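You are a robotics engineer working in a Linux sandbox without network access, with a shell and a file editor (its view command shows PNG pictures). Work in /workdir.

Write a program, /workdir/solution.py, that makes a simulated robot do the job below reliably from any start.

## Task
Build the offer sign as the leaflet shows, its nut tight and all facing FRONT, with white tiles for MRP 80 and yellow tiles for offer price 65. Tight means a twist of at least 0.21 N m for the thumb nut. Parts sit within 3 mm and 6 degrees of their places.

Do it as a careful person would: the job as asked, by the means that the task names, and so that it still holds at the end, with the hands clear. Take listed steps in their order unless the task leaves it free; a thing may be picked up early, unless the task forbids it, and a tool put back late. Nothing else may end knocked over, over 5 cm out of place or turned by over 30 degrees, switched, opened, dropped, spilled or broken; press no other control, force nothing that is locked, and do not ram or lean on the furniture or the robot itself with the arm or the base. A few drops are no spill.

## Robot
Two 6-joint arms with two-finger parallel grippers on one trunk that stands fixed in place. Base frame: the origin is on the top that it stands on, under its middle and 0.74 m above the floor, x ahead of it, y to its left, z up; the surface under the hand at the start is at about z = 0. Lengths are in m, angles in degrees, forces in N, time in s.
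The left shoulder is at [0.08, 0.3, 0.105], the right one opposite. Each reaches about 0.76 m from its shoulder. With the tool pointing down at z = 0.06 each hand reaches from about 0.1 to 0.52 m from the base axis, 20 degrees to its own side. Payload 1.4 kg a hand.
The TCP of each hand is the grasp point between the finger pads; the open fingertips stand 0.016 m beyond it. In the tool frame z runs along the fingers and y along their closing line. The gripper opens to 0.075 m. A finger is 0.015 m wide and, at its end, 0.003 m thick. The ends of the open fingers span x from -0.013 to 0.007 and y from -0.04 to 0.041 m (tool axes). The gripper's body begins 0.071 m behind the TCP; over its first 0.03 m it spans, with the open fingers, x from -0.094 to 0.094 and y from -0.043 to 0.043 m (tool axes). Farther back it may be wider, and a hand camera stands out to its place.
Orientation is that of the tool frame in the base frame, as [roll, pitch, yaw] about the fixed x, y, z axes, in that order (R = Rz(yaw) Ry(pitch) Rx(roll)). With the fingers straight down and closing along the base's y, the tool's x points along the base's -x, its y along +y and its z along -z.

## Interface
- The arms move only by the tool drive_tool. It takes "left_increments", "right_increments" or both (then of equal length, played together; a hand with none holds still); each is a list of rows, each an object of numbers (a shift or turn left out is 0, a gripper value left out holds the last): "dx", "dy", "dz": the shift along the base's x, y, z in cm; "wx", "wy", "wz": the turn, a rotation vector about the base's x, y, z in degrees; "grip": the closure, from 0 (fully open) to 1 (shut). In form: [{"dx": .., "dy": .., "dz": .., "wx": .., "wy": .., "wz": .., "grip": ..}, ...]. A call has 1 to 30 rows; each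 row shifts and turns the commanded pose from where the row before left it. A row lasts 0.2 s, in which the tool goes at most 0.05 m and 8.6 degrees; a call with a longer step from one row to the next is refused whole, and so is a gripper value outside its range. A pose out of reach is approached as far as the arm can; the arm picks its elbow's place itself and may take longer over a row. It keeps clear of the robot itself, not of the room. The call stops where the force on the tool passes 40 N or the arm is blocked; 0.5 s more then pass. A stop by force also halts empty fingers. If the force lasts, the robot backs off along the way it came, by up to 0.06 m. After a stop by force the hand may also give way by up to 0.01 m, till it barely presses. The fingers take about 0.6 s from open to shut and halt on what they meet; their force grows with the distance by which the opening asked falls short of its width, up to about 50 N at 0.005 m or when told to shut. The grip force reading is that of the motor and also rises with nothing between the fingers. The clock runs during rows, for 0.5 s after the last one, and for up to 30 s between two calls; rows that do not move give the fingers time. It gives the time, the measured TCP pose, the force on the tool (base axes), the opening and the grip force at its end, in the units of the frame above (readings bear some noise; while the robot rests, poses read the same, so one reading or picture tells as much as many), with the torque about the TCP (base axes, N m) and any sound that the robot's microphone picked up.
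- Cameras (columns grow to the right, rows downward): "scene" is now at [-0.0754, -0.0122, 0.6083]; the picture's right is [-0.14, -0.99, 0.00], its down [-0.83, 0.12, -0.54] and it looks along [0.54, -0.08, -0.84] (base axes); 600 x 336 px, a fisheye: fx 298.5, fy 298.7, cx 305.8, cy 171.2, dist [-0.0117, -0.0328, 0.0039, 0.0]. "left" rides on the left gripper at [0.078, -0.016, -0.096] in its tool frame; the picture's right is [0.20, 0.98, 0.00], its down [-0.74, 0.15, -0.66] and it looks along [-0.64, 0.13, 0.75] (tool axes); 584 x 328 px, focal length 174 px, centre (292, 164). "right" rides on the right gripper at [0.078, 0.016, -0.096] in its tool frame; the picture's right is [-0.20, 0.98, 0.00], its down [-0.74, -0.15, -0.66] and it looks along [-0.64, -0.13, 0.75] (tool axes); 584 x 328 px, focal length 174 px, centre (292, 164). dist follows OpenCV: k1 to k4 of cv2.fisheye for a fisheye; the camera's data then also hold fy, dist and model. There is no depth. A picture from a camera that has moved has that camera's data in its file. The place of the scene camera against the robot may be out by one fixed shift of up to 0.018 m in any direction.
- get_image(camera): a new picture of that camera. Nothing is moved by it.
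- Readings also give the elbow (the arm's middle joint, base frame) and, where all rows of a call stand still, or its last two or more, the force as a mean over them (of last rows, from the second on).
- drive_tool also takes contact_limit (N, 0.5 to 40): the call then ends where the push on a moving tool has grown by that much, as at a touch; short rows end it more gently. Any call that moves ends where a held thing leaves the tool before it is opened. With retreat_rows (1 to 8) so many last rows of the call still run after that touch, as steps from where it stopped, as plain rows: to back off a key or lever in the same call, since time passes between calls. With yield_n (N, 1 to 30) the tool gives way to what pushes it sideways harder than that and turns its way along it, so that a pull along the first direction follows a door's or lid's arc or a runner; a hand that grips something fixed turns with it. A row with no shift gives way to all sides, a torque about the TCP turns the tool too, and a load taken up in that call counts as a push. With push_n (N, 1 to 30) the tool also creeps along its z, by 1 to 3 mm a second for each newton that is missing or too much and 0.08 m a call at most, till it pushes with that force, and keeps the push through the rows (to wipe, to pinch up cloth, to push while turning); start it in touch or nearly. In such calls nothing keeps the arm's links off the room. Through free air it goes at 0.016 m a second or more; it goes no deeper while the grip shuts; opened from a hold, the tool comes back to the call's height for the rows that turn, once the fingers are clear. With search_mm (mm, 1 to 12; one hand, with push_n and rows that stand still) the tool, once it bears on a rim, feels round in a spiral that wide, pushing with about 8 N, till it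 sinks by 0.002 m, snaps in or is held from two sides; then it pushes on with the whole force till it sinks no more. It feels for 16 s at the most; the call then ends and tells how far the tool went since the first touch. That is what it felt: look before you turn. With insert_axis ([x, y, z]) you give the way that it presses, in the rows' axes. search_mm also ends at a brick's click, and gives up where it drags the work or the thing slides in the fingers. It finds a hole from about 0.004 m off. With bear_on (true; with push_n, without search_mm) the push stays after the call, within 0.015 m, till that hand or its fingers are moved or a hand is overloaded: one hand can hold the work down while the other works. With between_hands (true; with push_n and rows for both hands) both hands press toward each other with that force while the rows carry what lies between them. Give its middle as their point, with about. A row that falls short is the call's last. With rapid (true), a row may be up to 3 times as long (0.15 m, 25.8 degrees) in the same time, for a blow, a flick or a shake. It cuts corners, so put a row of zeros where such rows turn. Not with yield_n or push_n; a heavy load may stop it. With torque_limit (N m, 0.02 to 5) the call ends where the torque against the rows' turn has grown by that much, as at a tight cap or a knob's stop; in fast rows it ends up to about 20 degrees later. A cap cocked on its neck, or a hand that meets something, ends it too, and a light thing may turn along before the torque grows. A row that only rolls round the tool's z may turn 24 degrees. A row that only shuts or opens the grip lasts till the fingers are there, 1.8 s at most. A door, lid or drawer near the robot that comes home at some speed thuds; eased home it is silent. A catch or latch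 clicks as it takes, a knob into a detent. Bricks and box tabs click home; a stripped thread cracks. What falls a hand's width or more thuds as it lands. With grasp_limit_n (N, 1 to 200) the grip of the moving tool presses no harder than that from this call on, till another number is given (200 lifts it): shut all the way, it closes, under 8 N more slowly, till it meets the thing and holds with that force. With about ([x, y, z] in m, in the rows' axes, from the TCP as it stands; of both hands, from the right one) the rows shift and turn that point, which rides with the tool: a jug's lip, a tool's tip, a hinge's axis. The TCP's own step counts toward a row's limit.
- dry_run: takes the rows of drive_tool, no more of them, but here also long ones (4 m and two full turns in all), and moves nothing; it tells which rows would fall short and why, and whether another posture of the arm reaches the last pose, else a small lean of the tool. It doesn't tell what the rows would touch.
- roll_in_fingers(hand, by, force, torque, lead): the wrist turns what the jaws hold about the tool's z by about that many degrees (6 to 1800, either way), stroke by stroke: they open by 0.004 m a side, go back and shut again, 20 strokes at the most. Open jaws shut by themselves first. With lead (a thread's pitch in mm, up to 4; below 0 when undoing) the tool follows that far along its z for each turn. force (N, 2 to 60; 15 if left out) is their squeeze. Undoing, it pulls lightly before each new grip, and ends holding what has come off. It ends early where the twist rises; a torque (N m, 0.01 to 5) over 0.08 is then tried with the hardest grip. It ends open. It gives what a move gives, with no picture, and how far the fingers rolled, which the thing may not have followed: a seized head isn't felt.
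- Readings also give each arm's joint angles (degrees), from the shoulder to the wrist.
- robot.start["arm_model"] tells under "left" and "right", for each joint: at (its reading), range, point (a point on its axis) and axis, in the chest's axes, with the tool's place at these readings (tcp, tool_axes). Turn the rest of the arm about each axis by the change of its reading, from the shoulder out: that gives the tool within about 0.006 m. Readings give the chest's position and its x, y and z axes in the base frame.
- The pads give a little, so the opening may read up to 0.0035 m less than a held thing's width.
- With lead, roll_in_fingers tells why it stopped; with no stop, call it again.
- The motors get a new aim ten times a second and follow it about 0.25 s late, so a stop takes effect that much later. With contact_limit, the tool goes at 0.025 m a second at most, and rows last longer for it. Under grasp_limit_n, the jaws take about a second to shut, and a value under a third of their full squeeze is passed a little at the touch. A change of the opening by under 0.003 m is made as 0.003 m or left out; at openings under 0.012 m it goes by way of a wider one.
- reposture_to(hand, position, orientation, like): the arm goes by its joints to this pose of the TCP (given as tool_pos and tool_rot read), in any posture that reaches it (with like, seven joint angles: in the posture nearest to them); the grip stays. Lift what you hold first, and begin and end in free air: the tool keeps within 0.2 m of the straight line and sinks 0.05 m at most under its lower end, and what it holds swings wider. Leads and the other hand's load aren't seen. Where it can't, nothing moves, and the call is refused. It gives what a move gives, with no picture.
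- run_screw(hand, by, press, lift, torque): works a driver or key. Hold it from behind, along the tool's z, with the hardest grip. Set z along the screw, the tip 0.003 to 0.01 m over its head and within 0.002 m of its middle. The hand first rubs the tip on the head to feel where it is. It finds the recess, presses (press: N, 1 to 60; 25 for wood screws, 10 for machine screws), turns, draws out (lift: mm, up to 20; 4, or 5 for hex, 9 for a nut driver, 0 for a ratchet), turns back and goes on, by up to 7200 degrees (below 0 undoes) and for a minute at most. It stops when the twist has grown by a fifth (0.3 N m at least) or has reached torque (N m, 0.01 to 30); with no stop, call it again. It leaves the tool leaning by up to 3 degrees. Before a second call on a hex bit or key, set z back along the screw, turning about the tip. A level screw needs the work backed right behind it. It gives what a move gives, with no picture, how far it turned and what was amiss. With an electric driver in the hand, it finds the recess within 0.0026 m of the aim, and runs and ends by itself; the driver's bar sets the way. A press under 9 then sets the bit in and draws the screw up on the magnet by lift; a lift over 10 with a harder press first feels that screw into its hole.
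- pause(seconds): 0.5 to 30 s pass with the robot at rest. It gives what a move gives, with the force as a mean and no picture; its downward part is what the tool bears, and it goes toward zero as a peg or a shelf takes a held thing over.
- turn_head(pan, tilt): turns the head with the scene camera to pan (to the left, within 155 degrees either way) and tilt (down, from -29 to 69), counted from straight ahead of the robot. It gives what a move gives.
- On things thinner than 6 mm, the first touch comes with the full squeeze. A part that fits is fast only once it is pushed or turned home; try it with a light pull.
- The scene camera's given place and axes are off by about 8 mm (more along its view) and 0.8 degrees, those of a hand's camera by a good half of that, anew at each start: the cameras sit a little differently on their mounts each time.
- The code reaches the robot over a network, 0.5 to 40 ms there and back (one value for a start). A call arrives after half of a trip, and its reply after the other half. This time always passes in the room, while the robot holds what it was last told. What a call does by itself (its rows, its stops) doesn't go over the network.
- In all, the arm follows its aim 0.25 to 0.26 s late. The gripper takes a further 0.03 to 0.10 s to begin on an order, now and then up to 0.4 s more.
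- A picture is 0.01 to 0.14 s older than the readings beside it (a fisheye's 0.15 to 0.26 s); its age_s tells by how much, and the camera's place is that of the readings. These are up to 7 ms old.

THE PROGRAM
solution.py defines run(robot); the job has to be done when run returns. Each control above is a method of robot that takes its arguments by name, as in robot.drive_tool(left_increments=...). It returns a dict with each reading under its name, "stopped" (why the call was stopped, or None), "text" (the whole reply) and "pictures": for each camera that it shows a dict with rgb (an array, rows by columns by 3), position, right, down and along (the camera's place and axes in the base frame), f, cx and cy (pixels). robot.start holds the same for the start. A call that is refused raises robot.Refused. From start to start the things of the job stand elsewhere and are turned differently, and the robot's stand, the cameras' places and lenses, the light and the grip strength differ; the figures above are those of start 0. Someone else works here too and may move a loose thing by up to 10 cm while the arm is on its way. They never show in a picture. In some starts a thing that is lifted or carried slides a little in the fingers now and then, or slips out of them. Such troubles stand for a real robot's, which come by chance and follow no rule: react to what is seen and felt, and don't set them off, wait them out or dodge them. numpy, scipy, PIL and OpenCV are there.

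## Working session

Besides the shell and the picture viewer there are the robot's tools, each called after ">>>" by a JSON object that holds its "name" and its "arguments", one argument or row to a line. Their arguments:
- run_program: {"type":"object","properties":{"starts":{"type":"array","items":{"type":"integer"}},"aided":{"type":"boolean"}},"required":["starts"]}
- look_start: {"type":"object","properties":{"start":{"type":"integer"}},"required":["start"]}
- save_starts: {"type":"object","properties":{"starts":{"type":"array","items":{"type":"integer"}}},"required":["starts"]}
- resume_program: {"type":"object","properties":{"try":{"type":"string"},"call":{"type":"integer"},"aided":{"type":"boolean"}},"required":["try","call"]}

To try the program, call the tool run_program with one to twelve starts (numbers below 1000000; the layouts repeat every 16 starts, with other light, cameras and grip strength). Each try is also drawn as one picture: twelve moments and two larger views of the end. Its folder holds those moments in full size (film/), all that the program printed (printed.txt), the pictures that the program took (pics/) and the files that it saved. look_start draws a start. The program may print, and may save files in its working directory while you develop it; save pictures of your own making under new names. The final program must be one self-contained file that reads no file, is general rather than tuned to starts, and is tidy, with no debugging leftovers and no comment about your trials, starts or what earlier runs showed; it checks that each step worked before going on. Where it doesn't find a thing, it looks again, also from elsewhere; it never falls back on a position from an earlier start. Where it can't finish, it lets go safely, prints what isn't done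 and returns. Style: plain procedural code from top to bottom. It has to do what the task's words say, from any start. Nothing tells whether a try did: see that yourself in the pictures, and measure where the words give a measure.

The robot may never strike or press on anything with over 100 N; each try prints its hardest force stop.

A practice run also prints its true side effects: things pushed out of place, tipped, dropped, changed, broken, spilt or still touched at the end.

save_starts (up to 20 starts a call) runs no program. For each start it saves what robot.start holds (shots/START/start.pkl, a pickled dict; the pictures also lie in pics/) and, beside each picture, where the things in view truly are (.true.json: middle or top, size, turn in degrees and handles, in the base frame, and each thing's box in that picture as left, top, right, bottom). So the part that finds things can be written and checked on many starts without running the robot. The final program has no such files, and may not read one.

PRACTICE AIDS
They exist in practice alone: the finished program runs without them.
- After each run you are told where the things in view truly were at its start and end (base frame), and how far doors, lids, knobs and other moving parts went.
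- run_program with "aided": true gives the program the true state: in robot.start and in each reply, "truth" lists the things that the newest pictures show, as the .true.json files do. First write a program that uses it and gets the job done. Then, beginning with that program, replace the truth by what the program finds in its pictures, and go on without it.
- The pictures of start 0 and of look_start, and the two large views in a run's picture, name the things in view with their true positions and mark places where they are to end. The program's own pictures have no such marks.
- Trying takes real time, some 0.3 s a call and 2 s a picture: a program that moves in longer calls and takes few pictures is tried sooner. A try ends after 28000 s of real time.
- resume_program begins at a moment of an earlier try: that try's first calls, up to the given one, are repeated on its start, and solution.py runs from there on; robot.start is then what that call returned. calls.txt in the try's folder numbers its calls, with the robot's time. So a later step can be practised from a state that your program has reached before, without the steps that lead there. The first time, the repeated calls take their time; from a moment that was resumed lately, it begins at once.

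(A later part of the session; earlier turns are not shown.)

```bash
cd /workdir && cat src/m_site.py src/k_seek.py
```

```text
from l_hold import *
# ---------------------------------------------------------------- where to build
# The arms reach over the rod only in a narrow ring, and only with the rail pointing roughly their way.

STROKE = 75 * DEG  # the nut is turned from this far to one side to as far to the other
FINGERTIP_RISE = 0.006  # over the nut's underside, while it is turned
NEAR_YAW = 4 * DEG


def level_path(start, end):
    move, angle = (end - start)[:2, 3], wrap(yaw_of(end) - yaw_of(start))
    t = np.linspace(0, 1, int(max(np.linalg.norm(move) / 0.02, abs(angle) / (10 * DEG))) + 2)
    return shift(t * move[0], t * move[1], 0) @ start @ turn(2, t * angle)


def turned_like(pose, other):
    return shift(*np.moveaxis(pose[..., :3, 3], -1, 0)) @ turn(2, yaw_of(other))


def in_the_way(s, path, berth=0.012):
    skins = {name: skin_of(s, name) for name in LOOSE[1:] if parent_of(s, name) == "table"}
    return [name for name, points in skins.items()
            if depth_in(MODELS["foot"].solids[:1], apply(inverse(path), points * [1, 1, 0] + 0.01 * Z)).max() > -berth]


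def keeps_clear(s, path, name="foot"):
    """Whether the part, along this path, keeps off all that isn't to be moved."""
    room = clearance(s, obstacles(s, HANDS, LOOSE), apply(path, PART_SKINS[name][::2]), table=False).min(-1)
    return room.min() > min(0.012, room[0] - 0.002)


def as_built(s, site, steps):
    """A copy of the estimate with the foot at the site and the steps done."""
    things = {name: SimpleNamespace(**vars(thing)) for name, thing in s.things.items()}
    things["foot"].pose = site
    for name, parent, seat in steps:
        things[name].parent, things[name].pose = parent, seat
    return SimpleNamespace(**{**vars(s), "things": things})


def screwing_hand(site):
    return min(HANDS, key=lambda hand: np.linalg.norm((site - BASE[hand])[:2, 3]))


def screwing_poses(nut, angles):
    """Tool poses round the nut, at these angles from the arm's own plane."""
    outward = (nut - BASE[screwing_hand(nut)])[:2, 3]
    place = shift(*nut[:3, 3] + (FINGERTIP_RISE + 0.016) * Z)
    return place @ turn(2, np.arctan2(outward[1], outward[0]) + angles) @ DOWN


def screwing_margin(s, site):
    hand, strokes = screwing_hand(site), screwing_poses(raised(site, THREAD_START), np.linspace(-STROKE, STROKE, 7))
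    margin = joint_margin(motor_angles(s, hand, strokes)).min()
    if margin <= 0:
        return margin
    q = within_reach(s, hand, raised(strokes, np.array([[0], [0.04]])))
    return min(margin, arm_room(s, hand, q, HOLDS["nut"].opening, obstacles(s, HANDS, LOOSE)).min() / 0.015 - 0.4)


def carry_cost(carry):
    return 4 * (1 - carry.margin) ** 2 + 0.2 * (carry.margin - carry.worth) if carry else np.inf


def building_cost(s, site, steps, blocking, budget):
    """What speaks against building at the site: tight margins and extra moves; infinite beyond the budget."""
    t, total = as_built(s, site, steps), 0.0
    for name, parent, seat in reversed(steps):
        goal, cost = station(t, parent, seat), np.inf
        least = max(1 - np.sqrt(max(budget - total, 0) / 4), 0.1)
        if name not in blocking:
            t.things[name] = s.things[name]
            cost = carry_cost(best_carry(t, name, station_of(t, name), goal, least))
        if name in LOOSE and cost > 0.8:
            cost = min(cost, carry_cost(best_carry(t, name, goal, goal, least)) + 0.6 * (name not in blocking))
        total += cost
        if total == np.inf:
            break
        if name in blocking:
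            del t.things[name]
    return total


def choose_site(s, steps):
    """The pose of the foot at which the whole sign is built with least trouble."""
    start, count = pose_of(s, "foot"), 1200
    former = start if s.site is None else s.site
    bases = np.array([BASE[hand] for hand in HANDS])[s.random.integers(2, size=count)]
    azimuths, radii = s.random.uniform(-1.9, 1.9, count), s.random.uniform(0.18, 0.3, count)
    sites = bases @ turn(2, azimuths) @ shift(radii, 0, -bases[:, 2, 3])
    sites = np.concatenate([[start, former, turned_like(former, start)], turned_like(sites[:250], start),
                            sites[250:] @ turn(2, s.random.uniform(-np.pi, np.pi, count - 250))])
    sign = as_built(s, np.eye(4), steps)
    points = np.vstack([apply(pose_of(sign, name), PART_SKINS[name][::3]) for name in ("foot", "rail", "header")])
    rooms, options = clearance(s, obstacles(s, [], LOOSE), apply(sites, points), table=False).min(-1), []
    for k in np.flatnonzero(rooms > np.r_[0.005, 0.012, 0.012, np.full(count, 0.018)]):
        path, margin = level_path(start, sites[k]), screwing_margin(s, sites[k])
        if margin > 0 and keeps_clear(s, path):
            angle = abs(wrap(yaw_of(sites[k]) - yaw_of(start)))
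            blocking = in_the_way(s, path, 0.012 + 0.015 * (angle > DEG)) if k else []
            effort = (0.4 + 2 * np.linalg.norm((sites[k] - start)[:2, 3])) * (k > 0)
            effort += (0.4 + 0.5 * angle) * (angle > DEG)
            options.append((effort + 0.6 * len(blocking) + 3 * (1 - margin) ** 2, k, blocking))
    best, best_cost = None, 14.0
    for effort, k, blocking in sorted(options):
        if effort + 1.3 >= best_cost:
            break
        cost = effort + building_cost(s, sites[k], steps, blocking, best_cost - effort - 1)
        if cost < best_cost:
            best, best_cost = sites[k], cost
            note("site", k, best, effort, cost, blocking)
    if best is None:
        raise Setback("there is no place to build the sign")
    return best


# ---------------------------------------------------------------- moving the foot
# It is too heavy to carry. It is slid by its rod, and turned by a push near one end of a long edge.

FOOT_LIFT = 13.5  # newtons of the foot's weight that the hand takes while it slides
STIFFNESS = np.array([80, 80, 80, 10, 10, 10])  # of the joints, N m a radian
PUSH_X, PIVOT_X, EDGE_Y = 0.053, 0.07, 0.0546  # pushed at PUSH_X, the foot turns about a point on the other side
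PUSH_GAP = 0.008


def push_table(end, edge):
    """Poses of the shut fingers just off that end of that long edge of the foot."""
    finger, holds, dislikes = FINGER_SKIN + [0, 0.002, 0], [], []
    points = np.vstack([finger, finger * [1, -1, 1], HAND_SKINS["left"], HAND_SKINS["right"]])
    for yaw in np.arange(24) * 15 * DEG:
        for lean in np.array([-24, -12, 0, 12, 24]) * DEG:
            hold = turn(2, yaw) @ turn(1, lean) @ DOWN
            hand = apply(hold, points)
            hand, hold = hand + (0.004 - hand[:, 2].min()) * Z, raised(hold, 0.004 - hand[:, 2].min())
            first = hand[np.argmin(edge * hand[:, 1] + 10 * np.maximum(hand[:, 2] - FOOT_TOP, 0))]
            move = np.array([end * PUSH_X, edge * (EDGE_Y + PUSH_GAP), first[2]]) - first
            if np.linalg.norm((hand + move)[:, :2], axis=1).min() > 0.03:
                holds.append([shift(*move) @ hold])
                dislikes.append(0.5 * abs(lean))
    return SimpleNamespace(width=0.004, opening=0.004, holds=np.array(holds), dislike=np.array(dislikes),
                           hover=np.full(len(holds), 0.05))


PUSH_HOLDS = {(end, edge): push_table(end, edge) for end in (-1, 1) for edge in (-1, 1)}


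def force_lead(hand, q, force):
    """By how much the joints' command has to lead them for the tool to exert the force."""
    return force @ forward(hand, q)[:3, :3] @ joint_twists(hand, q)[:3] / STIFFNESS


def pressing_aim(s, hand, pose, force):
    arm, q = s.arms[hand], motor_angles(s, hand, pose)
    if np.isnan(q).any():
        raise Setback("a pose is out of reach")
    lead = arm.sticks.mean(0) + np.diff(arm.sticks, axis=0)[0] / 2 * np.clip((q - arm.q) / (0.5 * DEG), -1, 1)
    return q + lead + force_lead(hand, q, force)


def ease_off(s, hand):
    arm = s.arms[hand]
    drive(s, hand, [arm.aim + share * (arm.q + arm.sticks.mean(0) - arm.aim) for share in (0.25, 0.5, 0.75)], pace=0.25)


def best_drag(s, name, kind, path, force=np.zeros(3)):
    """The hand and the hold with most margin all along the path; None if there is none.

    The force, in the part's frame, is what the hand will have to exert.
    """
    bodies, options = obstacles(s, HANDS, [name] + riders_of(s, name)), []
    for hand in HANDS:
        q = motor_angles(s, hand, path[:, None] @ kind.holds[:, 0])
        margins = joint_margin(q).min(0)
        dislike = kind.dislike + np.nan_to_num(np.abs(q[..., 4:]) @ [0.3, 0.06]).max(0)
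        dislike = dislike + np.linalg.norm((path - BASE[hand])[:, :2, 3], axis=1).max() * 2
        rows = np.argsort(dislike - margins)[:30]
        rooms = [clear_margin(s, hand, name, station(s, "table", pose), kind, (rows, 0), bodies)
                 for pose in path[[0, len(path) // 2, -1]]]
        for row, margin in zip(rows, np.minimum(margins[rows], np.min(rooms, 0))):
            lead = force_lead(hand, q[-1, row], path[-1, :3, :3] @ force)
            if margin > 0.3 and joint_room(q[-1, row] + lead) > 0:
                worth = margin - dislike[row] - 1.5 * np.abs(lead).max() + s.random.uniform(0, 0.1)
                options.append(SimpleNamespace(worth=worth, hand=hand, kind=kind, path=path, force=force,
                                               hold=kind.holds[row, 0], hover=kind.hover[row]))
    return max(options, key=lambda drag: drag.worth, default=None)


def take_for_drag(s, name, goal):
    """Grips a part that is to be moved level toward the goal; gives the hand and how far this one hold will do."""
    path = level_path(pose_of(s, name), goal)
    while (drag := best_drag(s, name, DRAG_HOLDS[name], path)) is None:
        if len(path) < 4:
            raise Setback(f"no hand can shift the {name}")
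        path = path[:len(path) * 2 // 3]
    note("SLIDE", drag.hand, drag.hold @ DOWN, path[-1])
    approach(s, name, drag.hand, drag.hold, drag.hover, drag.kind.opening)
    grasp(s, name, drag.hand)
    hand_over(s, name, drag.hand)
    return drag.hand, path[-1]


def let_go_of_foot(s):
    pose = on_table(pose_of(s, "foot"))
    let_go(s, "foot", "table", pose, table_spread("foot", pose, 4, 8))


def slide_foot(s, goal):
    """Takes most of the foot's weight by its rod and slides it toward the goal."""
    hand, end = take_for_drag(s, "foot", goal)
    hold, lag, path = relative(s, hand, "foot")[0], np.zeros(3), level_path(pose_of(s, "foot"), end)
    lifts = [pressing_aim(s, hand, path[0] @ hold, share * FOOT_LIFT * Z) for share in (0.3, 0.6, 0.8, 1)]
    drive(s, hand, lifts, pace=0.25)
    for k in [*range(1, len(path) - 1), -1, -1, -1, -1]:
        drive(s, hand, [pressing_aim(s, hand, shift(*lag) @ path[k] @ hold, FOOT_LIFT * Z)], pace=0.25)
        lag += 0.5 * (path[k] - pose_of(s, "foot"))[:3, 3] * [1, 1, 0]
        note("slid", hand, s, k, inverse(path[k]) @ pose_of(s, "foot"), lag * 1e3)
        if np.linalg.norm(lag) > 0.03 or k < 0 and not differs(pose_of(s, "foot"), end, 0.004, 2 * DEG):
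            break
    ease_off(s, hand)
    let_go_of_foot(s)
    look(s, hand)
    note("foot", "foot", s, inverse(end) @ pose_of(s, "foot"))


def best_push(s, angle):
    """The push that turns the foot by the angle, or part of it, with least in its way; None if there is none."""
    start, options = pose_of(s, "foot"), []
    for step in {np.clip(angle, -most, most) for most in (40 * DEG, 22 * DEG)}:
        for edge in (-1, 1):
            end = -edge * int(np.sign(angle))
            pivot = shift(-end * PIVOT_X, 0, 0)
            path = start @ pivot @ turn(2, np.linspace(0, step, 9)) @ inverse(pivot)
            if keeps_clear(s, path):
                blocking = in_the_way(s, path, 0.02)
                t = SimpleNamespace(**{**vars(s), "things": {k: v for k, v in s.things.items() if k not in blocking}})
                push = best_drag(t, "foot", PUSH_HOLDS[end, edge], path, -12.0 * edge * Y)
                if push is not None:
                    push.worth += 3 * abs(step) - 2 * len(blocking) - 10 * np.linalg.norm((path[-1] - s.site)[:2, 3])
                    options.append((push, blocking))
    return max(options, key=lambda option: option[0].worth, default=(None, []))


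def push_foot(s, push):
    """Leads the shut fingers along the arc of the pushed edge, pressing harder till the foot follows."""
    hand, inward, force = push.hand, push.force / np.linalg.norm(push.force), 0.0
    note("PUSH", hand, push.hold @ DOWN, inverse(push.path[0]) @ push.path[-1])
    approach(s, "foot", hand, push.hold, push.hover, push.kind.opening)
    path = pose_of(s, "foot") @ inverse(push.path[0]) @ push.path
    tools, done = path @ shift(*(PUSH_GAP + 0.002) * inward) @ push.hold, 0
    stride = np.linalg.norm((tools[1] - tools[0])[:3, 3])
    for _ in range(25):
        k = min(done + int(0.008 / stride) + 1, len(path) - 1)
        normal = path[k, :3, :3] @ inward
        try:
            drive(s, hand, [pressing_aim(s, hand, tools[k], force * normal)], pace=0.25, rest=2)
        except Setback:
            break
        behind = (tools - pose_of(s, hand))[:, :3, 3] @ normal
        done, force = np.abs(behind).argmin(), force + min(200 * behind[k], 2.5)
        note("pushed", hand, s, k, done, force, (tools[k] - pose_of(s, hand))[:3, 3] * 1e3)
        if behind[-1] < 0.0015 or force > 20:
            break
    ease_off(s, hand)
    enter(s, "foot", "table", path[done], table_spread("foot", path[done], 8, 6))
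    line_to(s, hand, raised(shift(*-0.008 * normal) @ pose_of(s, hand), 0.004), pace=0.5)
    line_to(s, hand, raised(pose_of(s, hand), 0.05), pace=0.6, rest=2)
    look(s, hand)
    note("foot", "foot", s, inverse(path[-1]) @ pose_of(s, "foot"))


def turning_spot(s):
    """The spot near the site with most room all round for turning the foot."""
    spots = shift(*np.mgrid[0.2:0.36:0.02, -0.26:0.27:0.02].reshape(2, -1), 0)
    circle = apply(turn(2, np.arange(24) * 15 * DEG), [0.15, 0, 0.01])
    room = clearance(s, obstacles(s, HANDS, LOOSE), apply(spots, circle), table=False).min(-1)
    return spots[np.argmax(room - 0.03 * np.linalg.norm((spots - s.site)[:, :2, 3], axis=1))]


def clear_path(s, steps, blocking, path):
    """Sets the blocking parts aside, off this path of the foot and off its way on to the site."""
    yard = [("yard", pose, [cylinder(0.09, 0, 0.02)]) for pose in [*path, *level_path(path[-1], s.site)]]
    for k, (name, parent, seat) in enumerate(steps):
        if name in blocking:
            later = as_built(s, s.site, steps[:k])
            if not set_aside(s, name, later, station(later, parent, seat), keep_clear=yard):
                raise Setback(f"there is no spot to set the {name} aside")


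def place_foot(s, steps):
    """Chooses where to build and brings the foot there, a push or a slide at a time."""
    s.site = choose_site(s, steps)
    for _ in range(20):
        if foot_is_placed(s):
            return
        foot = pose_of(s, "foot")
        angle = wrap(yaw_of(s.site) - yaw_of(foot))
        push, blocking = best_push(s, angle) if abs(angle) > NEAR_YAW else (None, [])
        path = level_path(foot, turned_like(turning_spot(s) if abs(angle) > NEAR_YAW else s.site, foot))
        if push is None and not (differs(foot, path[-1], 0.008, 1) and keeps_clear(s, path)):
            break
        if push is None:
            blocking = in_the_way(s, path)
        if blocking:
            clear_path(s, steps, blocking, push.path if push else path)
        elif push:
            push_foot(s, push)
        else:
            slide_foot(s, path[-1])
        locate(s, *LOOSE)
        if not blocking and not differs(pose_of(s, "foot"), s.site, 1, 3 * NEAR_YAW):
            s.site = choose_site(s, steps)
    raise Setback("the foot stays short of its place")


def foot_is_placed(s):
    return s.site is not None and not differs(pose_of(s, "foot"), s.site, 0.008, NEAR_YAW)
from j_plan import *
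# ---------------------------------------------------------------- keeping track of the table

OVERVIEWS = np.array([[-50, -10, 97, 83, 0, 0], [-20, -8, 93, 82, 15, 35]]) * DEG  # postures of the left arm


def differs(a, b, distance, angle):
    return np.linalg.norm((a - b)[:3, 3]) > distance or abs(wrap(yaw_of(a) - yaw_of(b))) > angle


def catch_up(s, pic, name):
    """Seeks a loose part near its last place, and enters it anew if it has been moved; tells whether it has."""
    fit = find(s, pic, name, pose_of(s, name))
    if fit is None or likeness(s, pic, name, fit) < 0.6:
        return False
    move = inverse(pose_of(s, name)) @ pose_of(s, pic.camera) @ fit.view
    turned = {"foot": np.abs(yaw_of(move)), "rail": np.abs(wrap(2 * yaw_of(move))) / 2}.get(name, 0)
    if np.linalg.norm(move[:3, 3]) < 0.007 and turned < 3 * DEG:
        return False
    enter_found(s, pic, name, fit)
    note("moved", name, move)
    return True


def in_doubt(name, fit):
    return fit is not None and (fit.share < (0.5 if name in ROUND else 0.7) or name == "rail" and fit.lengthwise < 0.4)


def look(s, camera):
    """Takes a picture into the estimate; gives it, with the parts' fits and the names of those that have moved."""
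    pic = prepare(s, camera, s.robot.get_image(camera=camera)["pictures"][camera])
    if camera in HANDS and s.arms[camera].width > 0.03 and not held_by(s, camera):
        fit_fingers(s, pic, camera)
    pic.fits = fit_together(s, pic, camera) if camera in HANDS else fit_picture(s, pic, ("rack", "stand") + LOOSE)
    pic.doubtful = [name for name in LOOSE if parent_of(s, name) == "table" and in_doubt(name, pic.fits[name])]
    pic.moved = [name for name in pic.doubtful if camera == "scene" and catch_up(s, pic, name)]
    pic.fits.update(fit_picture(s, pic, pic.moved))
    note(s, pic)
    return pic


def find_missing(s, pic):
    for name in ("rack", "stand") + LOOSE:
        fit = None if name in s.things else find(s, pic, name, s.last_seen.get(name))
        if fit is not None:
            enter_found(s, pic, name, fit)
            note("found", name, round(likeness(s, pic, name, fit), 2), s)


def check_table(s):
    """Looks over the whole table with both arms out of the way."""
    park(s, *HANDS)
    pic = look(s, "scene")
    find_missing(s, pic)
    map_clutter(s, pic)


def inspect(s, spots, weigh, keep_clear=()):
    """Looks at the spots with the hand that sees them best; gives the picture."""
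    park(s, *HANDS)
    hand = go_to_view(s, HANDS, spots, weigh, keep_clear)
    if hand is None:
        raise Setback("no hand gets a view")
    return look(s, hand)


def make_sure(s, name):
    """Finds a small part anew from close by; what was taken for it from afar may be something else."""
    points = skin_of(s, name)
    pic, pose = inspect(s, points, from_above), s.things.pop(name).pose
    fit = find(s, pic, name, pose)
    if fit is None:
        s.lookalikes.append(points.mean(0))
    else:
        enter_found(s, pic, name, fit)


def locate(s, *names):
    """Makes sure that the parts' places are known; what the head doesn't see, the hands search for."""
    check_table(s)
    patches = [np.array([x, y, 0]) for x in (0.13, 0.3, 0.47) for y in (0, -0.18, 0.18, -0.38, 0.38)]
    corners = np.c_[rectangle(0, 0, 0.14, 0.14), np.zeros(4)]
    unknown = [("unknown", np.eye(4), [box(0.3, 1, 1.4, 0, 0.11)])]
    for name in names:
        near = s.last_seen.get(name, shift(0.2, 0, 0))[:3, 3]
        for patch in sorted(patches, key=lambda patch: np.linalg.norm(patch - near)):
            if name not in s.things:
                find_missing(s, inspect(s, patch + corners, from_above, unknown))
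            if name in s.things and lies(pose_of(s, name)):
                make_sure(s, name)
            if name in s.things:
                break
        else:
            raise Setback(f"the {name} is nowhere to be seen")


def from_above(sight):
    return -sight[:, 2]


def from_aside(sight):
    return np.hypot(sight[:, 0], sight[:, 1])


def rouse(s):
    """Lifts the arms out of the head's view and finds the parts from there."""
    for hand in HANDS:
        follow_freely(s, hand, [np.array([0, 5, 70, 65, 0, 0]) * DEG, PARKED[hand]])
    s.robot.turn_head(pan=0, tilt=60)
    picture = s.robot.get_image(camera="scene")["pictures"]["scene"]
    enter(s, "scene camera", "table", given_eye(picture), spread_of(10, 10, 14, 0.8, 0.8, 0.8))
    pic = prepare(s, "scene", picture)
    find_missing(s, pic)
    fit_picture(s, pic, ("rack", "stand") + LOOSE)
    map_clutter(s, pic)


def survey(s):
    """Gets to know each arm's errors from a few looks of its own, and makes sure of all parts."""
    shown = set()
    for hand in HANDS:
        park(s, OTHER[hand])
        for posture in OVERVIEWS:
            if try_travel(s, hand, posture * np.array([SIDE[hand], 1, 1, 1, SIDE[hand], SIDE[hand]])):
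                pic = look(s, hand)
                shown |= {name for name in pic.fits if fits_well(pic.fits[name])}
                find_missing(s, pic)
                map_clutter(s, look(s, "scene"))
    locate(s, "rack", "stand", *LOOSE)
    for name in ROUND:
        if name not in shown and not fits_well(inspect(s, skin_of(s, name), from_above).fits[name]):
            s.lookalikes.append(s.things.pop(name).pose[:3, 3])
            raise Setback(f"what was taken for the {name} is something else")


# ---------------------------------------------------------------- reading the print

# The tiles' digits as 12 rows of 8 dots, a byte a row.
GLYPHS = {digit: np.unpackbits(np.frombuffer(bytes.fromhex(dots), np.uint8)) for digit, dots in (
    ("0", "3c7e666666666666667e7e3c"), ("3", "3c7e66660e1c0e06667e7e3c"), ("5", "7e7e60607e7e0606667e7e3c"),
    ("6", "3c7e6660607e7e66667e7e3c"), ("7", "7e7e0e0e0c1c183838383870"), ("8", "3c7e66667e3c7e66667e7e3c"))}


def face_points(x, y, z):
    return np.stack(np.meshgrid(x, y, z), -1).transpose(2, 0, 1, 3).reshape(-1, 3)


def colours_at(s, pic, name, points):
    """Colours of points on a part, and which of them show."""
    points = apply(relative(s, name, pic.camera)[0], points)
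    shows = unhidden(pic, all_bodies(s), name, pose_of(s, pic.camera), points)
    return sample(pic.rgb, project(pic, points[None]))[0], shows


def read_tiles(s, wanted):
    """Reads the digits in the rack; gives the names of the tiles with the wanted colours and digits."""
    dots, tiles = face_points((np.arange(8) - 3.5) * 0.00275, -0.006, 0.0565 - np.arange(12) * 0.003), {}
    for _ in range(3):
        unread, inward = [name for name in TILES if name not in tiles.values()], pose_of(s, "rack")[:3, 1]
        spots = np.vstack([apply(pose_of(s, name), dots[[0, 7, -8, -1]]) for name in unread or TILES])
        pic = inspect(s, spots, lambda sight: np.maximum(sight @ inward, 0))
        for name in unread:
            colours, shows = colours_at(s, pic, name, dots)
            if shows.mean() > 0.75:
                match, digit = max((-np.corrcoef(colours[shows, 1], glyph[shows])[0, 1], digit)
                                   for digit, glyph in GLYPHS.items())
                note("read", name, digit, match)
                if match > 0.7:
                    tiles[s.things[name].kind, digit] = name
        if all(tile in tiles for tile in wanted):
            return [tiles[tile] for tile in wanted]
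    raise Setback("the digits can't be read")


def check_rail_front(s):
    """Looks at a long side of the rail: only its front bears white lettering."""
    across = pose_of(s, "rail")[:3, 1]
    spots = apply(pose_of(s, "rail"), face_points(np.linspace(-0.11, 0.11, 6), (-0.014, 0.014), 0.017))
    pic = inspect(s, spots, lambda sight: np.abs(sight @ across))
    side, pale = np.sign(inverse(relative(s, "rail", pic.camera)[0])[1, 3]), []
    for x in (np.r_[-0.086:-0.06:0.002, 0.036:0.11:0.002], np.r_[-0.125:-0.095:0.004, -0.05:0.025:0.004]):
        colours, shows = colours_at(s, pic, "rail", face_points(-side * x, side * 0.014, np.r_[0.011:0.024:0.002]))
        pale.append((colours[shows, 1] > 0.55 * colours[shows, 0]).mean() if shows.mean() > 0.3 else np.nan)
    lettering, plain = pale
    note("rail front", side, lettering, plain)
    if not (fits_well(pic.fits["rail"]) and plain < 0.08 and (lettering < 0.05 or lettering > 0.2)):
        raise Setback("the rail's lettering can't be made out")
    if (lettering > 0.2) != (side < 0):
        turn_round(s, "rail")
    s.rail_checked = True
```

```bash
cd /workdir/dev && (timeout 560 python t43.py nut 4 > /tmp/mc_nut.txt 2>&1 &) ; timeout 560 python t43.py rail 3 > /tmp/mc_rail.txt 2>&1; sleep 5; tail -n 8 /tmp/mc_nut.txt /tmp/mc_rail.txt; nproc
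```

```text
==> /tmp/mc_nut.txt <==

==> /tmp/mc_rail.txt <==
036_start83 [ 451. -149.] 91 ['pick nut 0.88'] -1
128 fail 1 extra 34 time max 14.84756851196289 271.69457721710205
2
```

```bash
cd /workdir && python final.py && sed -n 1,420p solution.py
```

```text
unused in candidates {'score'}
2630 lines; 0 over 120
"""Builds the offer sign: foot, column, price rail, thumb nut, four tiles and the header board.

One filter holds the arms' errors, the cameras' mounts and the poses of all parts, and is fed by
fitting edge models of the parts to each picture. Moves are planned against that estimate.
Lengths are in metres and angles in radians; a pose is a 4 x 4 matrix.
"""
from contextlib import suppress
from types import SimpleNamespace

import cv2
import numpy as np
from scipy import ndimage
from scipy.spatial import ConvexHull
from scipy.spatial.transform import Rotation

DEG = np.pi / 180
MM = 0.001
X, Y, Z = np.eye(3)


class Setback(Exception):
    """An attempt at a step of the job has failed."""


# ---------------------------------------------------------------- poses

def turn(axis, angle):
    """Pose that turns about base axis 0, 1 or 2; an array of angles gives an array of poses."""
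    angle = np.asarray(angle, float)
    i, j = (axis + 1) % 3, (axis + 2) % 3
    pose = np.tile(np.eye(4), angle.shape + (1, 1))
    pose[..., i, i] = pose[..., j, j] = np.cos(angle)
    pose[..., j, i] = np.sin(angle)
    pose[..., i, j] = -np.sin(angle)
    return pose


def shift(x, y, z):
    pose = np.tile(np.eye(4), np.broadcast(x, y, z).shape + (1, 1))
    pose[..., 0, 3], pose[..., 1, 3], pose[..., 2, 3] = x, y, z
    return pose


def raised(pose, height):
    return shift(0, 0, height) @ pose


def inverse(pose):
    return np.linalg.inv(pose)


def apply(pose, points):
    return np.asarray(points) @ np.swapaxes(pose[..., :3, :3], -1, -2) + (
        pose[..., None, :3, 3] if np.ndim(points) > 1 else pose[..., :3, 3])


def from_twist(twist):
    pose = shift(*twist[:3])
    pose[:3, :3] = Rotation.from_rotvec(twist[3:]).as_matrix()
    return pose


def to_twist(pose):
    return np.r_[pose[:3, 3], Rotation.from_matrix(pose[:3, :3]).as_rotvec()]


def adjoint(pose):
    """Takes a twist given in the pose's own frame into its parent's frame."""
    rotation = pose[:3, :3]
    return np.block([[rotation, np.cross(pose[:3, 3], rotation.T).T], [np.zeros((3, 3)), rotation]])


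def yaw_of(pose):
    return np.arctan2(pose[..., 1, 0], pose[..., 0, 0])


def wrap(angle):
    return (angle + np.pi) % (2 * np.pi) - np.pi


def ramp(value, zero, one):
    return np.clip((value - zero) / (one - zero), 0, 1)


# ---------------------------------------------------------------- arms
# Joints of both arms: azimuth, shoulder, elbow, wrist pitch, wrist lean, roll.

HANDS = ("left", "right")
SIDE = {"left": 1, "right": -1}
OTHER = {"left": "right", "right": "left"}
BASE = {hand: shift(0.06, 0.3 * SIDE[hand], 0.105) for hand in HANDS}
SHOULDER, UPPER_ARM, FOREARM, WRIST = 0.02, 0.264, (0.245, 0.06), 0.074
DOWN = np.diag([-1.0, 1.0, -1.0, 1.0])
TOOL = DOWN @ shift(0.044, 0, 0.1663)
JOINT_LOW = np.array([-120, -50, 12, -80, -70, -117]) * DEG
JOINT_HIGH = np.array([120, 100, 150, 87.3, 70, 117]) * DEG
STICTION = np.array([0.33, 0.8, 0.72, 0.8, 0.52, 0.48]) * DEG

# An arm's errors: base twist, joint offsets, flex under its weight, backlash, play left by the last move.
ARM_SPREAD = np.r_[np.array([10, 4, 2]) * MM, np.array([0.3, 0.4, 0.3, 0.6, 0.6, 0.6, 3, 3, 3]) * DEG,
                   np.array([0, 0.8, 1, 3, 4, 2]) * DEG, [0.08 * DEG] * 6, [0.1 * DEG] * 6]
ARM_MEAN = np.r_[np.zeros(3), np.array([0, -0.7, 0, 0, 0, 0, 0, 0, 0]) * DEG,
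                 np.array([0, 0.8, 1, 3.8, 5, 1]) * DEG, np.array([0.14, 0.05, 0.03, 0.05, 0.08, 0.05]) * DEG,
                 np.zeros(6)]
OFFSET, FLEX, LASH, PLAY = (slice(k, k + 6) for k in (6, 12, 18, 24))


def links(hand, q):
    """Poses of upper arm, forearm, wrist, hand and tool for one row or many rows of joint angles."""
    q = np.moveaxis(q, -1, 0)
    upper = BASE[hand] @ turn(2, q[0]) @ shift(SHOULDER, 0, 0) @ turn(1, q[1])
    fore = upper @ shift(0, 0, UPPER_ARM) @ turn(1, q[2] - np.pi / 2)
    wrist = fore @ shift(FOREARM[0], 0, FOREARM[1]) @ turn(1, q[3] - np.pi / 2)
    stem = wrist @ shift(0, 0, -WRIST) @ turn(0, -q[4])
    return upper, fore, wrist, stem, stem @ turn(2, -q[5]) @ TOOL


def forward(hand, q):
    return links(hand, q)[-1]


def backward(hand, pose):
    """Joint angles for one or many tool poses; NaN where the arm is too short."""
    stem = inverse(BASE[hand]) @ pose @ inverse(TOOL)
    x, y, z = np.moveaxis(stem[..., :3, 3], -1, 0)
    azimuth = np.arctan2(y, x)
    axes = turn(2, -azimuth) @ stem
    pitch = np.arctan2(axes[..., 0, 2], axes[..., 2, 2])
    out, up = np.hypot(x, y) - SHOULDER + WRIST * np.sin(pitch), z + WRIST * np.cos(pitch)
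    length = np.hypot(*FOREARM)
    cosine = (out ** 2 + up ** 2 - UPPER_ARM ** 2 - length ** 2) / (2 * UPPER_ARM * length)
    bend = np.arccos(np.where(np.abs(cosine) < 1, cosine, np.nan))
    shoulder = np.arctan2(out, up) - np.arctan2(length * np.sin(bend), UPPER_ARM + length * np.cos(bend))
    elbow = bend + np.arctan2(FOREARM[1], FOREARM[0])
    return np.stack([azimuth, shoulder, elbow, pitch + np.pi - shoulder - elbow,
                     np.arcsin(np.clip(axes[..., 1, 2], -1, 1)), np.arctan2(-axes[..., 1, 0], axes[..., 1, 1])], -1)


def joint_room(q):
    """Least distance of any joint from its end, negative beyond it."""
    return np.nan_to_num(np.minimum(q - JOINT_LOW, JOINT_HIGH - q).min(-1), nan=-1.0)


def weight_levers(hand, q):
    """Lever arms with which the arm's weight loads each joint."""
    upper, fore, wrist, stem, tool = links(hand, q)
    middle = apply(tool, [-0.03, 0, -0.12])
    levers = [np.zeros(middle.shape[:-1])]
    for link, axis, sign in ((upper, 1, 1), (fore, 1, 1), (wrist, 1, 1), (stem, 0, -1), (stem, 2, -1)):
        levers.append(-sign * np.cross(link[..., :3, axis], middle - link[..., :3, 3])[..., 2])
    forearm = 0.125 * np.cos(q[..., 1] + q[..., 2] - 104 * DEG)
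    levers[1] = levers[1] + forearm + 0.16 * np.sin(q[..., 1])
    levers[2] = levers[2] + forearm
    return np.stack(levers, -1)


def base_error(hand, errors):
    return BASE[hand] @ from_twist(errors[:6]) @ inverse(BASE[hand])


def joint_errors(hand, arm, q):
    errors = arm.errors
    return errors[OFFSET] + errors[FLEX] * weight_levers(hand, q) - errors[LASH] * arm.slack + errors[PLAY]


def true_pose(s, hand, q):
    """Where the tool truly is when the motors read q."""
    arm = s.arms[hand]
    return base_error(hand, arm.errors) @ forward(hand, q + joint_errors(hand, arm, q))


def motor_angles(s, hand, pose):
    """What the motors read when the tool truly is at the pose."""
    arm = s.arms[hand]
    q = backward(hand, inverse(base_error(hand, arm.errors)) @ pose)
    return q - joint_errors(hand, arm, q)


def joint_twists(hand, q):
    """Twist of the tool, in its own frame, for a turn of each joint."""
    upper, fore, wrist, stem, tool = links(hand, q)
    to_tool = inverse(tool)
    joints = ((BASE[hand], 5, 1), (upper, 4, 1), (fore, 4, 1), (wrist, 4, 1), (stem, 3, -1), (stem, 5, -1))
    return np.stack([sign * adjoint(to_tool @ link)[:, axis] for link, axis, sign in joints], 1)


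# ---------------------------------------------------------------- parts
# Each part stands on z = 0 of its own frame and faces -y. A row of edges holds a point, its
# tangent, the normals of the faces to its left and right, and their materials.

RED, YELLOW, GREEN, WOOD, DARK, PALE, GREY, METAL, HOLE = range(9)
FOOT_TOP, ROD_TOP = 0.016, 0.136
COLUMN_HEIGHT, RAIL_HEIGHT, NUT_HEIGHT, TILE_HEIGHT, HEADER_HEIGHT = 0.07, 0.034, 0.016, 0.062, 0.13
SLOT_X, LEG_X = (-0.094, -0.052, 0.052, 0.094), 0.126
RACK_TOP, STAND_TOP, SLOT_FLOOR = 0.022, 0.028, 0.018
RAIL_SEAT = FOOT_TOP + COLUMN_HEIGHT
NUT_SEAT = RAIL_SEAT + RAIL_HEIGHT
THREAD_START = 0.127  # where the nut comes to rest on the rod before it is turned
LYING = shift(-COLUMN_HEIGHT / 2, 0, 0.013) @ turn(1, np.pi / 2)  # the column on its side, along x
TILES = [f"tile {k}" for k in range(6)]
PRICES = [("white", "8"), ("white", "0"), ("yellow", "6"), ("yellow", "5")]
JOBS = ["column", "rail", "nut"] + [f"{colour} {digit}" for colour, digit in PRICES] + ["header"]
# What stands in each holder: name, kind and place.
RIDERS = {"stand": [("header", "header", (0, 0, 0.006))],
          "rack": [(name, ("white", "yellow")[k // 3], (0.05 * (k % 3 - 1), 0.07 * (k // 3 - 0.5), 0.006))
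                   for k, name in enumerate(TILES)]}


def line(start, end, left, right, materials, count):
    start, end = np.array(start, float), np.array(end, float)
    tangent = (end - start) / np.linalg.norm(end - start)
    return [np.r_[start + (end - start) * t, tangent, left, right, materials]
            for t in np.linspace(0, 1, count + 2)[1:-1]]


def rectangle(x, y, width, depth):
    return np.array([[-1, -1], [1, -1], [1, 1], [-1, 1]]) * [width / 2, depth / 2] + [x, y]


def outline(corners, z, normal, materials, counts, printed=False):
    edges = []
    for k, (a, b) in enumerate(zip(corners, np.roll(corners, -1, 0))):
        side = normal if printed else np.cross(np.r_[b - a, 0] / np.linalg.norm(b - a), normal)
        edges += line(np.r_[a, z], np.r_[b, z], normal, side, materials, counts[k % 2])
    return edges


def block(x, width, depth, low, high, material, counts, top=True, bottom=True):
    corners, both = rectangle(x, 0, width, depth), (material, material)
    edges = outline(corners, high, Z, both, counts) if top else []
    edges += outline(corners[::-1], low, -Z, both, counts) if bottom else []
    for corner, left, right in zip(corners, (-X, -Y, X, Y), (-Y, X, Y, -X)):
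        edges += line(np.r_[corner, low], np.r_[corner, high], left, right, both, counts[2])
    return edges


def ring(centre, radius, normal, outward, materials, count, start=0.0, sweep=2 * np.pi):
    spokes = [np.array([np.cos(a), np.sin(a), 0]) for a in start + (np.arange(count) + 0.5) / count * sweep]
    return [np.r_[centre + radius * u, np.cross(normal, outward * u), normal, outward * u, materials] for u in spokes]


def solid(corners):
    """Convex body round the corners: inside, planes[:, :3] @ p + planes[:, 3] is negative for each plane."""
    return SimpleNamespace(corners=np.array(corners), planes=np.unique(ConvexHull(corners).equations.round(6), axis=0))


def prism(corners, low, high):
    return solid([[x, y, z] for x, y in corners for z in (low, high)])


def box(x, width, depth, low, high):
    return prism(rectangle(x, 0, width, depth), low, high)


def cylinder(radius, low, high):
    return prism(apply(turn(2, np.arange(16) * np.pi / 8), radius * X)[:, :2], low, high)


def model(edges, solids=(), rods=(), creases=True):
    """Rods are upright cylinders on the part's axis: radius, bottom, top, material, samples."""
    solids = list(solids) + [cylinder(*rod[:3]) for rod in rods]
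    return SimpleNamespace(edges=np.array(edges), solids=solids, rods=rods, creases=creases)


def foot_model():
    x, y, radius, dark = 0.0614, 0.0364, 0.0182, (DARK, DARK)
    edges = outline(rectangle(0, -0.038, 0.09, 0.02), FOOT_TOP, Z, (YELLOW, DARK), (14, 6), printed=True)
    for normal, z in ((Z, 0.0155), (-Z, 0.0026)):
        for k, corner in enumerate(((x, y), (-x, y), (-x, -y), (x, -y))):
            edges += ring(np.r_[corner, z], radius, normal, 1, dark, 4, k * np.pi / 2, np.pi / 2)
        for out, half, far, count in ((X, y, x, 10), (-X, y, x, 10), (Y, x, y, 16), (-Y, x, y, 16)):
            along, middle = np.cross(normal, out) * half, out * (far + radius) + z * Z
            edges += line(middle - along, middle + along, normal, out, dark, count)
    plate = prism(np.vstack([rectangle(0, 0, 0.134, 0.109), rectangle(0, 0, 0.159, 0.084)]), 0.003, 0.0155)
    return model(edges, [plate], [(0.004, FOOT_TOP, ROD_TOP, METAL, 16)], creases=False)


def rail_model():
    edges = block(0, 0.276, 0.028, 0, RAIL_HEIGHT, RED, (40, 5, 5))
    for x in SLOT_X:
        edges += outline(rectangle(x, 0, 0.0376, 0.0136)[::-1], RAIL_HEIGHT, Z, (RED, HOLE), (6, 3))
    for x in (-LEG_X, LEG_X):
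        edges += outline(rectangle(x, 0, 0.0136, 0.0136)[::-1], RAIL_HEIGHT, Z, (RED, HOLE), (3, 3))
    edges += ring(RAIL_HEIGHT * Z, 0.0047, Z, -1, (RED, HOLE), 10)
    return model(edges, [box(0, 0.276, 0.028, 0, RAIL_HEIGHT)])


def header_model():
    low, stripe = 0.0708, 0.0765
    edges = block(0, 0.264, 0.008, stripe, HEADER_HEIGHT, GREEN, (40, 2, 9), bottom=False)
    for side in (-1, 1):
        face, along = side * 0.004 * Y, side * X
        edges += line(face - 0.13 * along + stripe * Z, face + 0.13 * along + stripe * Z,
                      side * Y, side * Y, (YELLOW, GREEN), 30)
        edges += line(face + 0.118 * along + low * Z, face - 0.118 * along + low * Z,
                      side * Y, -Z, (YELLOW, GREEN), 30)
        edges += block(side * LEG_X, 0.012, 0.012, 0.0008, low, GREEN, (3, 3, 14), top=False)
    legs = [box(side * LEG_X, 0.012, 0.012, 0, low) for side in (-1, 1)]
    return model(edges, [box(0, 0.264, 0.008, low, HEADER_HEIGHT)] + legs)


def column_model():
    top = COLUMN_HEIGHT * Z
    edges = ring(top, 0.013, Z, 1, (GREY, METAL), 24) + ring(top, 0.0045, Z, -1, (GREY, HOLE), 14)
    edges += ring(0 * Z, 0.013, -Z, 1, (METAL, METAL), 20)
    return model(edges, rods=[(0.013, 0, COLUMN_HEIGHT, METAL, 14)])


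def nut_model():
    top = NUT_HEIGHT * Z
    edges = ring(top, 0.0157, Z, 1, (DARK, DARK), 24) + ring(top, 0.0041, Z, -1, (DARK, HOLE), 10)
    edges += ring(0.004 * Z, 0.0157, -Z, 1, (DARK, DARK), 24)
    return model(edges, rods=[(0.0157, 0.004, NUT_HEIGHT, DARK, 3)])


def block_model(width, depth, height, material, counts, chamfer=0.0):
    return model(block(0, width, depth, chamfer, height, material, counts), [box(0, width, depth, 0, height)])


MODELS = {
    "foot": foot_model(), "rail": rail_model(), "header": header_model(),
    "column": column_model(), "nut": nut_model(),
    "white": block_model(0.036, 0.012, TILE_HEIGHT, PALE, (12, 8, 16), 0.003),
    "yellow": block_model(0.036, 0.012, TILE_HEIGHT, YELLOW, (12, 8, 16), 0.003),
    "rack": block_model(0.165, 0.115, RACK_TOP, WOOD, (20, 14, 4)),
    "stand": block_model(0.3, 0.04, STAND_TOP, WOOD, (30, 6, 4)),
}


def filled_rack():
    tiles = [(MODELS[kind], place) for _, kind, place in RIDERS["rack"]]
    return model(np.vstack([MODELS["rack"].edges] + [tile.edges + np.r_[place, np.zeros(11)] for tile, place in tiles]),
                 MODELS["rack"].solids + [solid(tile.solids[0].corners + place) for tile, place in tiles])


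def filled_stand():
    """The header may lean either way, so it only counts for what it may hide."""
    legs = [box(side * LEG_X, 0.016, 0.02, STAND_TOP, 0.08) for side in (-1, 1)]
    return model(MODELS["stand"].edges, MODELS["stand"].solids + legs + [box(0, 0.27, 0.024, 0.072, 0.14)])


AS_FOUND = {**MODELS, "rack": filled_rack(), "stand": filled_stand()}


# ---------------------------------------------------------------- the robot's own shape

OPEN = 0.075
# A finger is a tapering plate; its corners are given in the tool's frame with its pad on y = 0.
FINGER_OUTER = np.array([[6.85, 3, 11], [7.36, 6.98, -13.2], [7.48, 22.6, -51]]) * MM
FINGER_FAR = np.array([[-5.69, -0.56, 13.9], [-52.4, 2.06, -39]]) * MM
FINGER_TIP = np.array([[7, 0, 16], [7, 3, 16], [-7, 0, 16], [-7, 3, 16]]) * MM
FINGER_WAIST = np.array([[7.5, 0, -13], [7.5, 7, -13], [-31, 0, -13], [-31, 7, -13]]) * MM
FINGER_ROOT = np.array([[9, 0, -68], [9, 29, -68], [-80, 0, -68], [-80, 29, -68]]) * MM
BODY = solid([[x, y, z] for x in (-0.094, 0.008) for y in (-0.05, 0.05) for z in (-0.066, -0.1)])
LINK_SOLIDS = ([box(0, 0.075, 0.085, -0.045, 0.3)], [box(0.125, 0.31, 0.07, 0.0, 0.095)],
               [box(0, 0.07, 0.07, -0.07, 0.035), box(0.027, 0.122, 0.066, -0.107, -0.04)],
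               [cylinder(0.034, -0.07, 0.02)])
MOUNTINGS = [("pole", np.eye(4), [cylinder(0.056, 0, 0.05)]),
             ("scene camera", np.eye(4), [box(-0.005, 0.07, 0.07, 0, 0.5)])]
MOUNTINGS += [("base", BASE[hand], [cylinder(0.06, -0.105, 0), box(0, 0.08, 0.21, -0.105, -0.095)]) for hand in HANDS]


def camera_solids(hand):
    """The hand's camera and the stalk that it sits on."""
    middle = np.array([0.083, -0.017 * SIDE[hand], -0.102])
    cube = np.array([[x, y, z] for x in (-1, 1) for y in (-1, 1) for z in (-1, 1)])
    return [solid(middle + 0.02 * cube), solid(np.vstack([middle + 0.007 * cube, [-0.02, 0, -0.125] + 0.007 * cube]))]


def finger_model(side):
    """The finger on that side of the tool's y, with the edges that the hand's own camera sees."""
    flip, dark, edges = np.array([1, side, 1]), (DARK, DARK), []
    for a, b, left, right, count in ((FINGER_OUTER[1], FINGER_OUTER[0], X, Y + 0.2 * Z, 8),
                                     (FINGER_OUTER[2], FINGER_OUTER[1], X, Y + 0.4 * Z, 16),
                                     (FINGER_FAR[0], FINGER_FAR[1], -Y, Z - X, 20)):
        start, end = (a, b)[::side]
        edges += line(start * flip, end * flip, left * flip, right * flip, dark, count)
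    halves = ((FINGER_TIP, FINGER_WAIST), (FINGER_WAIST, FINGER_ROOT))
    return model(edges, [solid(np.vstack(half) * flip) for half in halves], creases=False)


FINGERS = {side: finger_model(side) for side in (-1, 1)}
CAMERA_SOLIDS = {hand: camera_solids(hand) for hand in HANDS}


# ---------------------------------------------------------------- pictures

EDGE_BIAS = 0.2  # pixels by which blur moves an edge toward its darker side


def project(pic, points):
    """Pixels of points given in the camera's frame."""
    x, y, z = np.moveaxis(points, -1, 0)
    if pic.dist is None:
        scale = 1 / np.maximum(z, MM)
    else:
        radius = np.hypot(x, y) + 1e-12
        angle = np.arctan2(radius, z)
        scale = angle * np.polyval(pic.dist, angle ** 2) / radius
    return np.stack([x * scale, y * scale], -1) * pic.focal + pic.centre


def sight_lines(pic, pixels):
    """Directions, in the camera's frame, in which the pixels look."""
    flat = (pixels - pic.centre) / pic.focal
    if pic.dist is None:
        return np.concatenate([flat, np.ones_like(flat[..., :1])], -1)
    angle = radius = np.linalg.norm(flat, axis=-1, keepdims=True) + 1e-12
    for _ in range(8):
        angle = radius / np.polyval(pic.dist, angle ** 2)
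    return np.concatenate([flat * np.sin(angle) / radius, np.cos(angle)], -1)


def sample(image, pixels):
    pixels = pixels.astype(np.float32)
    return cv2.remap(image, pixels[..., 0], pixels[..., 1], cv2.INTER_LINEAR, borderMode=cv2.BORDER_REPLICATE)


def in_frame(pic, points, margin=3):
    pixels = project(pic, points)
```

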